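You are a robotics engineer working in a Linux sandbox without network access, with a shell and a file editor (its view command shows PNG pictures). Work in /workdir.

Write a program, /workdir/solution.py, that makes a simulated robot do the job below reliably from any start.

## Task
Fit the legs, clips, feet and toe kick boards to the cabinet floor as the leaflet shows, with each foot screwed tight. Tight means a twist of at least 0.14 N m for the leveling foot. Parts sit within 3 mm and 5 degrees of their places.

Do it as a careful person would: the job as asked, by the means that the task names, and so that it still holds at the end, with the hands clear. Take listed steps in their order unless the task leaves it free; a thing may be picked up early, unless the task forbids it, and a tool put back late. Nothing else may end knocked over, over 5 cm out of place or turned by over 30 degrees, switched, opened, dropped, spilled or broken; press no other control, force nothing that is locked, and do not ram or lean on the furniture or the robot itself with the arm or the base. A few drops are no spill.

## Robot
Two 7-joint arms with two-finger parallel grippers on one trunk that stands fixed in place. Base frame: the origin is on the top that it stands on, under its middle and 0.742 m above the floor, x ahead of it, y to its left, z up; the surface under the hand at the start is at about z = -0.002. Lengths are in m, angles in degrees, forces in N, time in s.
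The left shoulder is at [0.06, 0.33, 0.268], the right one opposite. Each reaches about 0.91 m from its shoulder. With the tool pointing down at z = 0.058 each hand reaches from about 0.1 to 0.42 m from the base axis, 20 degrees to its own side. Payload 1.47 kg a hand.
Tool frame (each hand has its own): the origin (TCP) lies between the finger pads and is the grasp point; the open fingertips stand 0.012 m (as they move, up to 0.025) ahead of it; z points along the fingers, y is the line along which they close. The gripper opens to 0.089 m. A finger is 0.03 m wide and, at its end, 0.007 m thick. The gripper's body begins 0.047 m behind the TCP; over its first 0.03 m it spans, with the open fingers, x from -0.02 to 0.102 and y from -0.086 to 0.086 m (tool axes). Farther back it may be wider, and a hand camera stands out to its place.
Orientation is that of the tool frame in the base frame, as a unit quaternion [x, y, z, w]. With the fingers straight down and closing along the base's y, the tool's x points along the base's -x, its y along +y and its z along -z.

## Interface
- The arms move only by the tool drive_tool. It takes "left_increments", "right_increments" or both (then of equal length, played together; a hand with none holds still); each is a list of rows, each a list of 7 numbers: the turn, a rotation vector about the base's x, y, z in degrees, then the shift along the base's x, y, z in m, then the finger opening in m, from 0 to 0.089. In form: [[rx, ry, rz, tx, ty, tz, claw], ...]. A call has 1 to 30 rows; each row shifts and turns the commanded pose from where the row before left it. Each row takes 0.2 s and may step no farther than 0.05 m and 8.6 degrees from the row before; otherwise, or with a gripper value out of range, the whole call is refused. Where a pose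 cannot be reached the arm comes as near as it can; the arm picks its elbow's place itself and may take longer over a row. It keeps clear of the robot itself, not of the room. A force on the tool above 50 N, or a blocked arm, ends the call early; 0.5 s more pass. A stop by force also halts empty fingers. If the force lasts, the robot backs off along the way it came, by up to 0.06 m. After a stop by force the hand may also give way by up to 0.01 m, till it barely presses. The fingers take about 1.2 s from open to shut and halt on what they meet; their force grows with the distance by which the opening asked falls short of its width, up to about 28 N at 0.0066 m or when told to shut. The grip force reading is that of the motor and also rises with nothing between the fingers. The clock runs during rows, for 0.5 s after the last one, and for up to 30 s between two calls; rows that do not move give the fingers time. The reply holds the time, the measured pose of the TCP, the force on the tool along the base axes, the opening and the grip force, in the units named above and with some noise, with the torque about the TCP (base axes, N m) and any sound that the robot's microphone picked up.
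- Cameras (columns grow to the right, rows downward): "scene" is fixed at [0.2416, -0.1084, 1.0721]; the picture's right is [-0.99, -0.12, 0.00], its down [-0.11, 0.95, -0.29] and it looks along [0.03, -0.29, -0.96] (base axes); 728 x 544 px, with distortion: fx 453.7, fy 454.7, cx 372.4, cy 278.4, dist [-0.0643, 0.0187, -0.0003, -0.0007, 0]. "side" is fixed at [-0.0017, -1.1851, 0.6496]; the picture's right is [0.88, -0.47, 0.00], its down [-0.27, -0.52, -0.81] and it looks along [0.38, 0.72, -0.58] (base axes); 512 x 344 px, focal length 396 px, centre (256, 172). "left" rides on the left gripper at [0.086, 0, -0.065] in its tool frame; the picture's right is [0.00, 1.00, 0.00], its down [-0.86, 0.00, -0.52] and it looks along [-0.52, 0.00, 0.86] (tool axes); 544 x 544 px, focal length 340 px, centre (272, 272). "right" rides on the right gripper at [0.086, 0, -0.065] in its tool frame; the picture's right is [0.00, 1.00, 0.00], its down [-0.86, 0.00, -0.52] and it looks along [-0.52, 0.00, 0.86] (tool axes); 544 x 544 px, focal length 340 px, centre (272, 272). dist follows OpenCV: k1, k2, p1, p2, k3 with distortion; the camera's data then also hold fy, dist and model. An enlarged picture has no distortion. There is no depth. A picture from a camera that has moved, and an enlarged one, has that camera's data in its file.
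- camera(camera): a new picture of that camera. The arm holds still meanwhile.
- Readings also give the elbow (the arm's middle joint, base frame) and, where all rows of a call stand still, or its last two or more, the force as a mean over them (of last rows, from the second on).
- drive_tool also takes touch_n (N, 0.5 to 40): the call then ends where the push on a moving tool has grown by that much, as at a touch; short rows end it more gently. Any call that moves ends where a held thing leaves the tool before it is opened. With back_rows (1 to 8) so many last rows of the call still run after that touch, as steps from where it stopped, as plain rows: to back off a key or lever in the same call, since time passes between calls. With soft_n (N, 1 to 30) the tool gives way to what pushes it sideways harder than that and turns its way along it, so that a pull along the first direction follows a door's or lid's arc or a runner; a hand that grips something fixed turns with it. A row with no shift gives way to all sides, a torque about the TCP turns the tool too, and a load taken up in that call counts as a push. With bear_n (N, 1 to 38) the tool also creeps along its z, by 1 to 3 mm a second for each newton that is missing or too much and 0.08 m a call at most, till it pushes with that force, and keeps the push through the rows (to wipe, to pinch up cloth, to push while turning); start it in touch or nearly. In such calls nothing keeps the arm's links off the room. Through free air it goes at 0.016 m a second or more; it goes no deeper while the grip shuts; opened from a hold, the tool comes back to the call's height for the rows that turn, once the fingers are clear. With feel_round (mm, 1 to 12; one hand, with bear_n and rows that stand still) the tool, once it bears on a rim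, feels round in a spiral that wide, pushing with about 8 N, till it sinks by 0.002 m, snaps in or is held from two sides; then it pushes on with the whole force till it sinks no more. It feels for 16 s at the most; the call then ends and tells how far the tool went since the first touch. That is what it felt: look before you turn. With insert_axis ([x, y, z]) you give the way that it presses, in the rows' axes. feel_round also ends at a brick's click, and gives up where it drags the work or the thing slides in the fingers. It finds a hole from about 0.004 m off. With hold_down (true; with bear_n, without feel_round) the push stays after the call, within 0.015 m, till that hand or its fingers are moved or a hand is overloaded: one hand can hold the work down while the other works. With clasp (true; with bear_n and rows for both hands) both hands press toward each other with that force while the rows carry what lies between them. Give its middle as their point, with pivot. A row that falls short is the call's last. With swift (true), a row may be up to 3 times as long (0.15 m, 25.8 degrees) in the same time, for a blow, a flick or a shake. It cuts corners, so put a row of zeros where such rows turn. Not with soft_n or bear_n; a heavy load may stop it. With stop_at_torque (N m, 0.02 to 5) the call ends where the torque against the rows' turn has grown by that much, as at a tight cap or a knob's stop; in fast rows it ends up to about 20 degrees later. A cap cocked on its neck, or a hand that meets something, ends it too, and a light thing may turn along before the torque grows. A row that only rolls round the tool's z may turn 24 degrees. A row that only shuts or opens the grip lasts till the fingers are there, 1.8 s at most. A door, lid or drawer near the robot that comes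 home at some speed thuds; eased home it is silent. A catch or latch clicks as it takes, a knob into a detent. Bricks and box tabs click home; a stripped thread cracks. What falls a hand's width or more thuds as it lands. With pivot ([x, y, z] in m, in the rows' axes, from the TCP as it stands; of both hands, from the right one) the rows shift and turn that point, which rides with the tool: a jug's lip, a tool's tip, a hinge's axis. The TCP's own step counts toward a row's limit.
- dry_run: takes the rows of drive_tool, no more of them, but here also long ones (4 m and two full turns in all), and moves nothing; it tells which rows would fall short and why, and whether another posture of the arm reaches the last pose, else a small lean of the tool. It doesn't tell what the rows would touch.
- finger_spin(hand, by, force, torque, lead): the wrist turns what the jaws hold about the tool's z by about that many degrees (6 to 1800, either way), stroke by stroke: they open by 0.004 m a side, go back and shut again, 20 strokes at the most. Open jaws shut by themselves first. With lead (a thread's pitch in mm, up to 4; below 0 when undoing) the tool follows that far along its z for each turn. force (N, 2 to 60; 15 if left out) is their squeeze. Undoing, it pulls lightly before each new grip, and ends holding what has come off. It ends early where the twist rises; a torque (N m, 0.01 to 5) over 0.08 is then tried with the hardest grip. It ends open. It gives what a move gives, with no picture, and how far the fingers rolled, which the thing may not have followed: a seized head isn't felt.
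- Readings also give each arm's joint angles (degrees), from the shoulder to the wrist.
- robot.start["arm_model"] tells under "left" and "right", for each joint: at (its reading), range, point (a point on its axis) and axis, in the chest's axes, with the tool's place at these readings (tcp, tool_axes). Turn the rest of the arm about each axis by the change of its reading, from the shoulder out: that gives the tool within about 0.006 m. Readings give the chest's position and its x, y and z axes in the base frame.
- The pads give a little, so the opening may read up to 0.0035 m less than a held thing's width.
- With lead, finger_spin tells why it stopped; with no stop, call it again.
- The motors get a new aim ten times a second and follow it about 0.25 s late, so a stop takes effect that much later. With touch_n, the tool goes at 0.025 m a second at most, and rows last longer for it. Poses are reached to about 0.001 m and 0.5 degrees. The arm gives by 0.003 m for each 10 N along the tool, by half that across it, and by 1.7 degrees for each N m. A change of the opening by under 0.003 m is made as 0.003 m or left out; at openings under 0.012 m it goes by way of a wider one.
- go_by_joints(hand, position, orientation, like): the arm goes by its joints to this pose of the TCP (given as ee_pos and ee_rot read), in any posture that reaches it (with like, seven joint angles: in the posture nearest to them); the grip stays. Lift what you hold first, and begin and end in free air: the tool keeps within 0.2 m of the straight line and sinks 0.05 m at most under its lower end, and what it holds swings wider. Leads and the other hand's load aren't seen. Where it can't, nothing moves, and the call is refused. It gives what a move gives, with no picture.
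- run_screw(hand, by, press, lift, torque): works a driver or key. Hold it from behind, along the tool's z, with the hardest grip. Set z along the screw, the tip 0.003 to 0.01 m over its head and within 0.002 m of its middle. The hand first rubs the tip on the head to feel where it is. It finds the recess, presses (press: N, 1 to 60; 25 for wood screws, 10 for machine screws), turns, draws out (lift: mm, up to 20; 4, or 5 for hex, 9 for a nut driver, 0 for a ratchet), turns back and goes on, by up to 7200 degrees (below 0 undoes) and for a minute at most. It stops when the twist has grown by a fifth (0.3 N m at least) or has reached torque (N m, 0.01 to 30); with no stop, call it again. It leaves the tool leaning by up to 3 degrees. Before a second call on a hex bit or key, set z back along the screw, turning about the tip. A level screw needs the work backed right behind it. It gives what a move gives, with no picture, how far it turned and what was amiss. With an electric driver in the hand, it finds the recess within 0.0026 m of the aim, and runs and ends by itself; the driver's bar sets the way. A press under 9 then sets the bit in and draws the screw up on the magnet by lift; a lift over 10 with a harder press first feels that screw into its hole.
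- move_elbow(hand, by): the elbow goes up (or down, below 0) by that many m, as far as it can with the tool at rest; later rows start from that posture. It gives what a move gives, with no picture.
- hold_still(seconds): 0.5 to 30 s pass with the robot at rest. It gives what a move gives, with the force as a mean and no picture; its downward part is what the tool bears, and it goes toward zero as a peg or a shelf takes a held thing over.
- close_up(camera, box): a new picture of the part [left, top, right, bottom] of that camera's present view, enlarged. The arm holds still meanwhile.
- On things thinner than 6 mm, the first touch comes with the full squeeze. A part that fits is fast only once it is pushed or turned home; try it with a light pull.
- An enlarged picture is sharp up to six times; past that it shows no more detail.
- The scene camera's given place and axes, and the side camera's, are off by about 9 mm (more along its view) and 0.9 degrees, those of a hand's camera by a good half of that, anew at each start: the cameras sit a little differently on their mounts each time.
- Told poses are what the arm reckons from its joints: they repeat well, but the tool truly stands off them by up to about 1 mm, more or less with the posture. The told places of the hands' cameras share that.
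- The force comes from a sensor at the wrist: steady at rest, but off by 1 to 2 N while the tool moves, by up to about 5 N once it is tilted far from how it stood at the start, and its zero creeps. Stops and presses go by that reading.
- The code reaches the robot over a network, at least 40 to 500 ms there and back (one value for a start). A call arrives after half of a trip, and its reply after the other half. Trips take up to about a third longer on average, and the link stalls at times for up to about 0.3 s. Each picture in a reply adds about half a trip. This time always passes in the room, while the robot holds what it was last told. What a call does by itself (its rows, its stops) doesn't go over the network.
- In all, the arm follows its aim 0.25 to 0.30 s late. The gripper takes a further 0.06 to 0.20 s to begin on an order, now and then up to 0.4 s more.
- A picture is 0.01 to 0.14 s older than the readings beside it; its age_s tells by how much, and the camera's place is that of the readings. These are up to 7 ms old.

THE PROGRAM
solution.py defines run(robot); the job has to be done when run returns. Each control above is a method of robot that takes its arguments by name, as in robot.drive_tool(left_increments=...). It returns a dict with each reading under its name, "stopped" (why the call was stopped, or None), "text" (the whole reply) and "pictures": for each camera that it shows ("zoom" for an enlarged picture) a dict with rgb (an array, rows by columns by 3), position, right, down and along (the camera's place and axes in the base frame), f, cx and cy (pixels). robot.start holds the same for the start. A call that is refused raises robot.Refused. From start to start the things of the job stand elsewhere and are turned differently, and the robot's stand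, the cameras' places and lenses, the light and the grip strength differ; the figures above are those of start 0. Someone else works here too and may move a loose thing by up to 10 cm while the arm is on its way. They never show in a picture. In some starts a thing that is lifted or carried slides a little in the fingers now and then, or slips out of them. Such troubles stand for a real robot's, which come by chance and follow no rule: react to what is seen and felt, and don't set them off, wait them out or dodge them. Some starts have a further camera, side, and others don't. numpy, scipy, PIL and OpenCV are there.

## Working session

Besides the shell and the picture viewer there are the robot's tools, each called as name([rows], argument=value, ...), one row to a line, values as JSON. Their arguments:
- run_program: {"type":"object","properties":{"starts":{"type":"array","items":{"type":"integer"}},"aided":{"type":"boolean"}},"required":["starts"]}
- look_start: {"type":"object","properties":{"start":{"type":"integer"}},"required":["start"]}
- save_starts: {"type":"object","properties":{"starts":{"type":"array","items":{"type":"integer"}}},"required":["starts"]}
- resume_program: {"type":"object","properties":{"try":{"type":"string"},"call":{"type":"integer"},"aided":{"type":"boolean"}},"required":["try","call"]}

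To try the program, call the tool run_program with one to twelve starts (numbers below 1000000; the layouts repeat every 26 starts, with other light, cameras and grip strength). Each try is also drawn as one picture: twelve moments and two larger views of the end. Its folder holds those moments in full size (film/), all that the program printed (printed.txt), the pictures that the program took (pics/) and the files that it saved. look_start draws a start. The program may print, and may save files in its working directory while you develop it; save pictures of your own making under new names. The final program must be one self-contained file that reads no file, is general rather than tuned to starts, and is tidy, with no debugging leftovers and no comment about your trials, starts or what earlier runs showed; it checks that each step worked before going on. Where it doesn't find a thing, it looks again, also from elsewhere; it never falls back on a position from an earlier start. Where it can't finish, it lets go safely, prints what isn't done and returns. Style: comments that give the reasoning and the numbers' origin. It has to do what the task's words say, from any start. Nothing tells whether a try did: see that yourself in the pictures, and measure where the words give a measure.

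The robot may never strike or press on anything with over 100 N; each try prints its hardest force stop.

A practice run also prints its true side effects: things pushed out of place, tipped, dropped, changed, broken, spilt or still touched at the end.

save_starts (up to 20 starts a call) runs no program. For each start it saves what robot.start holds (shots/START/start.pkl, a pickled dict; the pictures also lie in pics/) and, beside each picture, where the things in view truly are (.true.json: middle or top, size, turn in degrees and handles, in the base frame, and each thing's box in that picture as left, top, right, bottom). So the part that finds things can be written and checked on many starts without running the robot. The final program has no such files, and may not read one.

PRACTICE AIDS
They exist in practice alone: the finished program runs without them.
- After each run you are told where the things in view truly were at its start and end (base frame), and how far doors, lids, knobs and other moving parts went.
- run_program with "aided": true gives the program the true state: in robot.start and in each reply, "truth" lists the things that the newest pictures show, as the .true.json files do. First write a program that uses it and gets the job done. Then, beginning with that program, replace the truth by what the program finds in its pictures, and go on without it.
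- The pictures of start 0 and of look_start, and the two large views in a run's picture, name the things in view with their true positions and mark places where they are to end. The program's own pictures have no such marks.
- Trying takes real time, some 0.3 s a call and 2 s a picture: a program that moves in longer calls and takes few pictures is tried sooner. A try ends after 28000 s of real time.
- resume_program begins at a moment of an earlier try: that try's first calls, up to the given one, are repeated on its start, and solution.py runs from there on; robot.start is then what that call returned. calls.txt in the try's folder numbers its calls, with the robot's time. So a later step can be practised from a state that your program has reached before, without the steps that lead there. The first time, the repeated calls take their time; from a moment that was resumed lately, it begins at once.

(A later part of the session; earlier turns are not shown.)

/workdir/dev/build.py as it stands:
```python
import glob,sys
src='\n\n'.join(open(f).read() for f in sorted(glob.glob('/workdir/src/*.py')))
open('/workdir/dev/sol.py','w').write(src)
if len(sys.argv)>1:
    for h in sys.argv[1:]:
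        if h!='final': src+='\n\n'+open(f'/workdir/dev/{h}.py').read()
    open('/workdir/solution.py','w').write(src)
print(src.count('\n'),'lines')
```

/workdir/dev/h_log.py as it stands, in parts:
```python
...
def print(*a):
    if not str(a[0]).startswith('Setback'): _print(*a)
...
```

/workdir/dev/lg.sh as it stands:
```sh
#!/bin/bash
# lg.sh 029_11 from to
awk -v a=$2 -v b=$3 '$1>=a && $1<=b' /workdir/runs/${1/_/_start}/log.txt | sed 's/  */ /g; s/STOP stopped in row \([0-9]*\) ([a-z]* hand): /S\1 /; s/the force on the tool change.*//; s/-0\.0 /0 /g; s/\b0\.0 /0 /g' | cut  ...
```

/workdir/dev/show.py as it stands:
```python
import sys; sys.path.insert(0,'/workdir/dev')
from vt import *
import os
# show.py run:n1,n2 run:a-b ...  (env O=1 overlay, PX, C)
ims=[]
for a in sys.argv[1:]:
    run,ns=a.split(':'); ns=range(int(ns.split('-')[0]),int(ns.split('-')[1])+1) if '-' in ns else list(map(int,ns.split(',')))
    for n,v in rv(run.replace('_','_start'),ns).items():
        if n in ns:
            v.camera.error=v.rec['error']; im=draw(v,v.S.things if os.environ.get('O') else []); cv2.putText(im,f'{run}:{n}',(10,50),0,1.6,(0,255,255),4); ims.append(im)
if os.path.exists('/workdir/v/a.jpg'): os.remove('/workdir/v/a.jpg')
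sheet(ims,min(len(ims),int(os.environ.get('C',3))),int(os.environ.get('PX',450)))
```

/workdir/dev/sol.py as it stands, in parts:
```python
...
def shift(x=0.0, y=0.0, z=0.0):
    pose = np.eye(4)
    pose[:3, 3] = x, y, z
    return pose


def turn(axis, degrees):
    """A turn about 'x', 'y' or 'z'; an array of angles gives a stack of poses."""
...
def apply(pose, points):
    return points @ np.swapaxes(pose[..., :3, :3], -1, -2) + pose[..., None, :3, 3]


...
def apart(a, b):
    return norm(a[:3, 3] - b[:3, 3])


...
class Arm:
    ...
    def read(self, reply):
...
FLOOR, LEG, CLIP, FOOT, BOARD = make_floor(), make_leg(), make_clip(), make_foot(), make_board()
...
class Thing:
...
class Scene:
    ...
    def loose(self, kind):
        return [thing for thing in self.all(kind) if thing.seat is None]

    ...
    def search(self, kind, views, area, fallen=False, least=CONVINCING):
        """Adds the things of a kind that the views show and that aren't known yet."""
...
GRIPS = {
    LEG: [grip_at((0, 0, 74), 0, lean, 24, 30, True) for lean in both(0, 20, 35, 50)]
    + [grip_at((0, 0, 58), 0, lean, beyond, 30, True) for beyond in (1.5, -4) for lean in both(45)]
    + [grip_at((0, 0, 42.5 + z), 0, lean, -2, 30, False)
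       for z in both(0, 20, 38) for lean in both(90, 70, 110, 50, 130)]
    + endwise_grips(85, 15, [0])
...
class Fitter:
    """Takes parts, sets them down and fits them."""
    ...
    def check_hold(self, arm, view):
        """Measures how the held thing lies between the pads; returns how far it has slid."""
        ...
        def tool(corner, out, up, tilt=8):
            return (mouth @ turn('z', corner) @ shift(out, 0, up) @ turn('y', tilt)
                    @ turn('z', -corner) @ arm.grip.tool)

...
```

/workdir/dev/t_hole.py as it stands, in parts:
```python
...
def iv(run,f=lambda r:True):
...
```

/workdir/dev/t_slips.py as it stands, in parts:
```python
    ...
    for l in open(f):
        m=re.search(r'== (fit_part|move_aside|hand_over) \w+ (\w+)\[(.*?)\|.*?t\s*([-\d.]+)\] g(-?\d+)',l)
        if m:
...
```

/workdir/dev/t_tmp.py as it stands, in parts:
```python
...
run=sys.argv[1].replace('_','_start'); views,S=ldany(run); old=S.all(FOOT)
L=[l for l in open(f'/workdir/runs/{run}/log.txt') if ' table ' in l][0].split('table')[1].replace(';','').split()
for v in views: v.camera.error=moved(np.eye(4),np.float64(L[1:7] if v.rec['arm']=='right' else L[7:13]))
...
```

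```bash
cd /workdir; W=150 bash dev/lg.sh 059_382 692 800 | grep -v " go \[\|confirm \(leg\|clip\|cab\|foot\|board stand\)" | grep -v "d1(0 0 0 0" | head -60; O=1 PX=400 C=4 python3 dev/show.py 059_382:284,300,706,715,732,753,763,766
```

```text
694 hold m0.61 slid 17.7 step 8.2 -0.4 6.3 3.3 
697 hold m0.45 slid 0.1 step 0 0.1 0 0 
698 l d21(0.2 0.4 -0.9 -101.0) to5 [199.4 -4.8 143.9|-83.5 t3.2] F -0.2 1.0 -2.3 T-0.03 w12.0 
699 hold m0.61 slid 0.1 step -0.1 0 0 0 
699 == set_in left [201.8 -10.3 9.5|-83.2 t0.0]
700 l d6(0.3 1.4 -0.1 -23.0) to5 [201.1 -4.8 121.1|-82.9 t3.5] F -0.1 0.5 -2.3 T-0.02 w12.0 
701 l d18(-0.3 -0.3 -0.1 -17.2) to8 [201.2 -4.4 103.6|-83.5 t3.2] F -0.3 1.3 -2.1 T-0.04 w12.0 
702 l d6(0.3 -0.4 -0.5 -16.4) to28.1 [201.0 -5.3 94.4|-83.3 t3.4] F -1.8 10.5 15.9 T-0.17 w12.0 
703 l d2(0 0 0 6.3) [200.9 -5.4 94.4|-83.3 t3.4] F 0.8 4.9 2.8 T-0.17 w12.0 
705 l d7(0 0 0 150.3) [199.6 -4.9 243.6|-83.3 t3.2] F -0.1 1.0 -0.2 T-0.03 w27.5 
706 confirm board True m0.48 step 0.2 0.1 12.4 0 0 -0.4 
706 == finish right board[201.1 -12.1 21.9|-83.5 t0.0] g0 [0 101.3 18.0|180.0 t0.0]
713 confirm board True m0.44 step -0.1 -0.1 0.1 0 0 0.3 
714 r d21(0.2 -1.2 1.1 -100.5) to5 [198.9 -10.0 146.7|-83.5 t0.0] F -0.5 -0.5 -0.6 T0.00 w27.5 
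715 confirm board True m0.50 step 0.2 0 -12.9 0 0 -0.4 
715 !! SETBACK a board is not where it was
716 r d2(0 0 0 15.9) [198.8 -9.9 162.7|-83.5 t0.1] F -0.3 -0.3 -0.5 T0.00 w27.5 
728 confirm board True m0.49 step -0.1 0.2 1.4 0 0 0.4 
728 confirm board True m0.35 step 0.1 -0.2 0.8 0 0 -0.1 
728 refresh 4 views; gone new
728 == finish right board[201.1 -12.2 10.0|-83.8 t0.0] g0 [0 101.3 18.0|180.0 t0.0]
732 confirm board True m0.46 step -0.4 0.1 11.9 0 0 0.5 
732 !! SETBACK a board is not where it was
744 confirm board True m0.51 step 0 0.1 0.1 0 0 -0.1 
744 confirm board True m0.36 step 0.4 0 -11.9 0 0 -0.4 
744 refresh 4 views; gone new
744 == finish left board[201.1 -12.0 10.0|-83.7 t0.0] g0 [0 101.3 18.0|180.0 t0.0]
751 confirm board True m0.48 step -0.1 0.1 7.3 0 0 0 
752 l d19(0.1 0.6 -0.2 -93.8) to5 [201.1 -12.7 142.7|-83.7 t0.1] F -0.2 1.2 0.1 T-0.03 w27.5 
753 confirm board True m0.51 step 0.1 0 81.6 -178.9 -19.8 0 
753 !! SETBACK a board is not where it was
754 l d2(0 0 0 19.9) [200.6 -11.6 162.6|-83.7 t0.1] F -0.3 1.5 -0.3 T-0.03 w27.5 
766 confirm board True m0.48 step -0.1 -0.2 -0.5 0 0 0.2 
766 confirm board True m0.58 step -1.8 9.0 0 0 0 0.2 
766 refresh 4 views; gone new
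766 == hand_over right board[199.8 -2.8 99.0|96.4 t0.0] g106 
775 confirm board True m0.56 step 0.5 0.5 -90.0 -178.9 -19.9 0 
775 !! SETBACK a board is not where it was
787 confirm board True m0.49 step 0.2 0 0.7 0 0 -0.6 
787 confirm board True m0.60 step 0.1 -0.1 0 0 0 0 
787 refresh 4 views; gone new
787 == fit_part left board[200.3 -2.4 9.0|-83.7 t0.0] g0 [0 101.3 18.0|180.0 t0.0]
795 confirm board True m0.59 step 0.1 0.3 0 0 0 0.1 
796 l d21(-0.2 0.4 0.9 -100.3) to5 [199.7 -2.3 133.4|-83.9 t0.1] F -0.2 1.0 0.1 T-0.02 w27.5 
797 confirm board True m0.60 step 0.5 0.2 0 0 0 -0.1 
798 l d9(0.2 1.2 0.4 -38.8) to5 [201.6 -2.4 94.8|-83.8 t0.3] F 0.1 1.2 -0.1 T-0.03 w27.5 
800 l d8(0 0 0 140.0) [201.7 -1.7 235.7|-83.9 t0.5] F -0.1 1.5 -1.7 T-0.02 w12.0 
```

View /workdir/v/a.jpg

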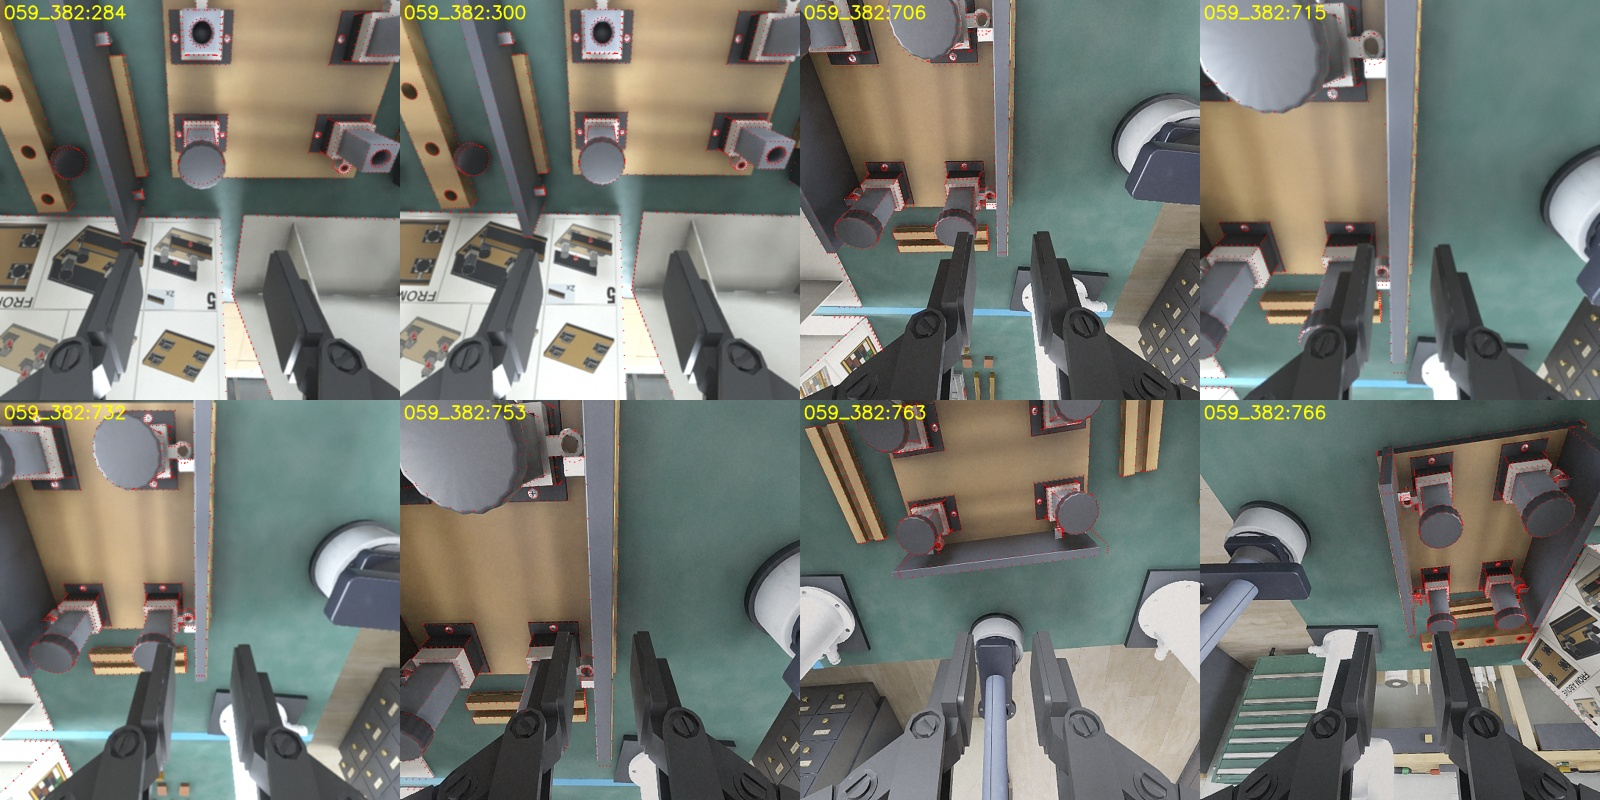

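```bash
cd /workdir; python3 - <<'EOF'
import glob,re
n=0
for f in sorted(glob.glob('/workdir/runs/05[3689]*/log.txt')):
    L=open(f).read().split('\n'); cur=None
    for i,l in enumerate(L):
        m=re.search(r'== fit_part \w+ (\w+)',l)
        if m: cur=m[1]; sl=0
        m=re.search(r'hold m\S+ slid (\S+)',l)
        if m and cur: sl=max(sl,float(m[1]))
        if '== set_in' in l and cur=='board':
            z0=float(re.search(r'\[\S+ \S+ (\S+)\|',l)[1]); o=[]
            for x in L[i+2:i+5]:
                m=re.search(r'\[\S+ \S+ (\S+)\|.*F (\S+) (\S+) (\S+)',x)
                if m: o.append('%.0f:(%s %s %s)%s'%(float(m[1])-z0,m[2],m[3],m[4],'S' if 'STOP' in x else ''))
            n+=1
            if n%3==0 or sl>3: print(f.split('/')[3][-3:],'slid %.0f'%sl,' '.join(o))
print(n)
EOF
O=1 PX=520 C=3 python3 dev/show.py 059_382:686-699
```

```text
324 slid 0 86:(0.9 2.1 -1.7) 85:(0.2 1.8 -2.8)S 85:(0.3 1.5 -0.6)
325 slid 0 92:(0.3 -0.1 -0.3)S 87:(-2.9 7.3 21.7) 87:(1.0 -2.2 6.4)
327 slid 0 88:(-0.5 -0.4 -2.0) 81:(-4.5 3.8 19.6) 80:(0.9 -0.4 2.1)
328 slid 0 88:(0.0 0.8 -2.5) 85:(-0.1 0.8 -2.5)S 85:(-0.3 1.1 -0.8)
329 slid 4 89:(0.5 -0.2 -2.2) 85:(-0.1 0.8 0.5)S 86:(0.7 -0.3 -0.2)
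330 slid 0 97:(0.2 0.1 -2.1)S 96:(0.0 -0.4 -2.2)S 82:(-6.5 -3.8 24.9)
331 slid 0 87:(-0.2 -0.2 -2.8) 85:(0.0 -0.4 -2.6)S 85:(0.0 -0.1 -0.6)
354 slid 0 89:(1.1 -2.0 2.4) 86:(0.5 -0.5 1.0)S 86:(1.0 -1.2 1.9)
354 slid 7 95:(1.0 -1.1 0.2) 92:(1.0 -1.2 0.4)S 92:(1.0 -1.0 1.8)
361 slid 0 87:(-0.1 -1.6 -2.7) 80:(-3.7 -3.5 17.7) 80:(1.1 -0.6 1.3)
364 slid 0 87:(0.9 -1.3 -1.6) 81:(-4.4 -0.7 18.4) 81:(1.4 -1.0 2.8)
365 slid 0 88:(-0.1 0.6 -2.3) 81:(-6.0 -3.4 21.9) 81:(1.4 1.0 1.9)
366 slid 3 90:(-0.7 0.6 -2.2) 86:(-7.4 -3.9 20.1) 86:(-1.6 -0.4 4.4)
366 slid 3 88:(-0.6 0.6 -1.3) 86:(-0.5 0.5 -2.0)S 86:(-0.6 0.9 -0.2)
368 slid 0 87:(0.8 -0.6 -1.6) 85:(0.6 -0.7 -1.4)S 86:(0.8 -0.6 0.4)
369 slid 0 87:(0.1 0.9 -1.4) 86:(0.1 0.9 -1.9)S 86:(0.4 1.0 0.5)
372 slid 3 87:(0.3 -0.2 -2.3) 85:(0.0 -0.2 -2.3)S 85:(-0.1 -0.2 -0.3)
374 slid 0 87:(1.4 -1.2 -1.8) 78:(-3.3 -3.3 17.8) 78:(1.1 -1.8 0.3)
377 slid 0 87:(-0.4 0.0 -1.8) 81:(-5.5 -2.6 19.0) 81:(0.3 0.5 4.1)
378 slid 0 91:(-1.1 0.0 -1.9)S 82:(-3.5 5.1 23.8) 82:(-1.4 -2.0 1.8)
380 slid 0 87:(0.4 -0.8 -1.3) 85:(0.5 -0.5 -1.4)S 84:(0.6 -0.6 0.5)
381 slid 1 87:(0.7 -0.3 -1.9) 80:(-3.8 -2.2 18.1) 80:(2.7 0.3 3.1)
382 slid 18 94:(-0.3 1.3 -2.1) 85:(-1.8 10.5 15.9) 85:(0.8 4.9 2.8)
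382 slid 4 91:(0.5 0.3 0.5) 82:(0.1 4.5 18.4) 82:(0.6 -1.0 3.5)
59
```

View /workdir/v/a.jpg

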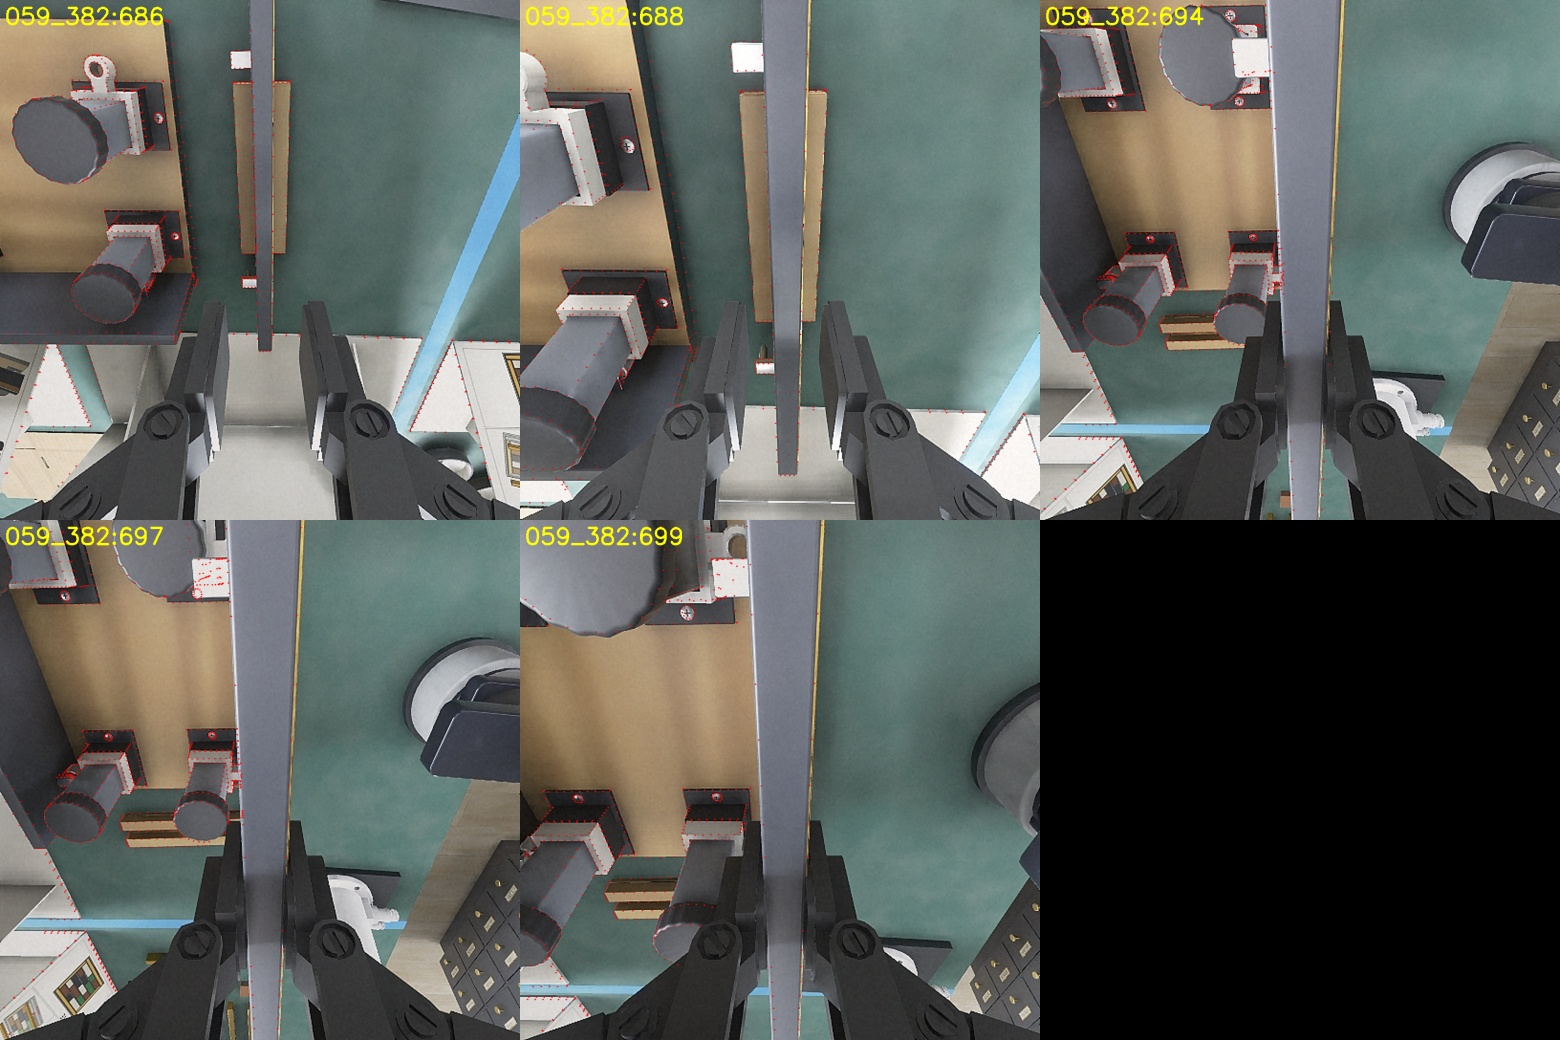

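```bash
cd /workdir; python3 - <<'EOF'
import glob,re
for f in sorted(glob.glob('/workdir/runs/0[345]*/log.txt')):
    cur=None
    for l in open(f):
        m=re.search(r'== (fit_part|move_aside|hand_over) \w+ (\w+)',l)
        if m: cur=m[1][0]+m[2]
        m=re.search(r'hold m\S+ slid (\S+)',l)
        if m and cur=='fboard' and float(m[1])>4: print(f.split('/')[3],re.sub(' +',' ',l.strip()))
EOF
cat > dev/t_bhold.py <<'EOF'
import sys; sys.path.insert(0,'/workdir/dev')
from t_hole import *
import re,types,os
# board holds: perturb the prior and see where the pins are put
run=sys.argv[1].replace('_','_start'); ns=[]; cur=None
for l in open(f'/workdir/runs/{run}/log.txt'):
    m=re.search(r'== (fit_part|move_aside|hand_over) \w+ (\w+)',l)
    if m: cur=m[1][0]+m[2]; first_=None
    if ' hold m' in l and cur=='fboard': n=int(l.split()[0]); first_=first_ or n; ns.append((n,first_))
V={v.rec['n']:v for v in iv(run,lambda r:r['n'] in dict(ns))}; R=np.random.default_rng(1); out=[]
for n,n0 in ns:
    v,v0=V[n],V[n0]; tool=v.rec['tool']; t0=min(v0.S.loose(BOARD),key=lambda t:apart(t.pose,v0.rec['tool']))
    true=tool@inv(v0.rec['tool'])@t0.pose; o=[]
    for k in range(5):
        d=R.normal(0,1,3)*[2,2,1.5]*(k>0)
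        prior=shift(z=abs(d[1])*1.5)@tool@shift(d[0])@turn('y',d[2])@inv(tool)@true
        arm=types.SimpleNamespace(held=Thing(BOARD,prior),tool=tool,width=12,grip=GRIPS[BOARD][0])
        try: Fitter.check_hold(None,arm,v); e=apply(inv(true)@arm.held.pose,np.array([[90,16,21.],[-90,16,21]]))-[[90,16,21],[-90,16,21]]; o.append((abs(e[:,0]).max(),abs(e[:,2]).max()))
        except Setback: o.append((99,99))
    print(sys.argv[1],n,*['%.1f %.1f'%x for x in o])
EOF
cat > /tmp/s.sh <<'EOF'
cd /workdir; for s in 059_{374,375,377,378,379,380,381,382,383} 058_{363,364,365,366,368,369,371,372}; do echo $s; done | xargs -P 4 -n 1 python3 dev/t_bhold.py > /tmp/$1.txt
python3 - <<E
import numpy as np
L=[l.split() for l in open('/tmp/$1.txt')]; A=np.array([l[2:] for l in L],float)
print(len(A),'unperturbed x>2:',(A[:,0]>2).sum(),'z>4',(A[:,1]>4).sum(),'| perturbed x>2: %.3f x>5: %.3f z>4: %.3f unclear %.3f'%((A[:,2::2]>2).mean(),(A[:,2::2]>5).mean(),(A[:,3::2]>4).mean(),(A[:,2::2]==99).mean()))
print([l[:4] for l in L if float(l[2])>2 or float(l[3])>4])
E
EOF
python3 dev/build.py; time bash /tmp/s.sh old
```

```text
035_start122 579 1281.1 hold m0.68 slid 5.9 step -0.2 -0.1 1.0 2.0 true-est -0.4 0.3 1.8 tilt 0
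035_start123 657 1311.8 hold m0.60 slid 13.5 step 9.3 0.3 2.6 2.2 true-est 0.9 9.8 1.6 tilt 0
035_start125 643 1223.3 hold m0.64 slid 20.2 step -0.5 -0.1 8.9 4.7 true-est 0.0 0.3 8.5 tilt 1
037_start116 830 1622.6 hold m0.62 slid 4.1 step -1.2 -0.2 2.1 0.7 true-est -0.3 -0.5 1.2 tilt 1
038_start216 553 1218.3 hold m0.61 slid 6.2 step 0.7 -0.1 4.6 -0.6 true-est -0.2 0.7 -3.2 tilt 0
038_start221 597 1259.6 hold m0.62 slid 5.9 step -0.2 0.2 4.2 -0.7 true-est -0.3 0.1 0.0 tilt 0
038_start224 604 1301.5 hold m0.49 slid 21.5 step 12.2 -0.5 3.8 4.6 true-est 14.6 -12.9 4.0 tilt 0
038_start224 609 1311.1 hold m0.58 slid 5.2 step 1.5 -0.0 -0.4 -1.8 true-est 14.6 -13.9 5.0 tilt 5
041_start219 596 1206.1 hold m0.67 slid 6.0 step -0.2 0.5 3.8 -0.9 true-est 0.5 0.2 -2.7 tilt 0
043_start224 567 1226.7 hold m0.40 slid 23.1 step -8.8 0.1 -1.3 -7.5 true-est 0.9 9.0 -1.4 tilt 0
043_start224 570 1229.5 hold m0.54 slid 5.7 step 0.7 -0.1 0.0 2.2 true-est 0.4 8.9 -0.4 tilt 7
043_start227 634 1266.1 hold m0.66 slid 10.6 step -5.2 0.0 9.1 -0.1 true-est -0.9 -0.1 4.1 tilt 2
043_start233 568 1204.8 hold m0.64 slid 13.1 step 1.1 -0.1 12.4 0.3 true-est -0.8 0.6 1.0 tilt 0
044_start266 699 1377.1 hold m0.58 slid 7.2 step -0.5 0.1 4.7 -1.0
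045_start275 648 1375.1 hold m0.35 slid 59.5 step 5.1 -0.2 -11.8 19.7
045_start275 809 1690.3 hold m0.62 slid 5.0 step 0.5 0.8 -1.3 -1.5
045_start276 558 1296.1 hold m0.47 slid 4.6 step 0.4 -0.3 0.7 1.6
045_start278 650 1314.7 hold m0.50 slid 4.3 step -1.7 0.4 1.6 0.9
046_start286 528 1125.2 hold m0.65 slid 4.4 step -1.0 0.0 2.5 0.7
052_start313 617 1219.7 hold m0.43 slid 6.1 step -0.0 -0.3 3.0 1.3
053_start329 643 1353.6 hold m0.57 slid 4.1 step -1.0 -0.8 2.2 -0.7
056_start354 817 1729.1 hold m0.55 slid 6.9 step -0.6 0.0 6.3 0.3
059_start382 694 1388.8 hold m0.61 slid 17.7 step 8.2 -0.4 6.3 3.3
2356 lines
71 unperturbed x>2: 1 z>4 2 | perturbed x>2: 0.180 x>5: 0.088 z>4: 0.426 unclear 0.000
[['059_382', '694', '9.8', '11.5'], ['059_382', '699', '1.9', '4.3']]
real	0m40.269s
user	1m16.566s
sys	0m1.803s
```

```bash
cd /workdir; ls; ls src dev bak | head -120; wc -l src/*
```

```text
bak
dev
pics
runs
shots
solution.py
src
start0
v
bak:
final_054.py
final_059.py
src_041
src_043
src_045
src_047
src_053
src_056
src_059

dev:
__pycache__
build.py
crop.py
ed.py
ev.sh
h_bdrop.py
h_drop.py
h_log.py
h_open.py
h_pinch.py
h_rest.py
h_self.py
h_survey.py
h_x.py
h_y.py
kin.py
lg.sh
lib0.py
ls.sh
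meas.py
mont.py
ov.py
par.sh
show.py
sol.py
t_axes.py
t_bhold.py
t_board.py
t_bounce.py
t_clip.py
t_close.py
t_dbg.py
t_fall.py
t_ff.py
t_foot.py
t_hold.py
t_hold2.py
t_hole.py
t_hole2.py
t_leaf.py
t_lock.py
t_mc.py
t_plan.py
t_raise.py
t_rum.py
t_search.py
t_self.py
t_shift.py
t_slip.py
t_slips.py
t_steel.py
t_stem.py
t_stuck.py
t_tmp.py
t_trim.py
t_use.py
vt.py

src:
00_head.py
10_geometry.py
20_arm.py
30_parts.py
40_vision.py
45_scene.py
50_motion.py
60_looking.py
70_grips.py
80_fitting.py
90_job.py
    32 src/00_head.py
   116 src/10_geometry.py
   158 src/20_arm.py
   234 src/30_parts.py
   307 src/40_vision.py
   288 src/45_scene.py
   243 src/50_motion.py
   186 src/60_looking.py
   369 src/70_grips.py
   298 src/80_fitting.py
   105 src/90_job.py
  2336 total
```

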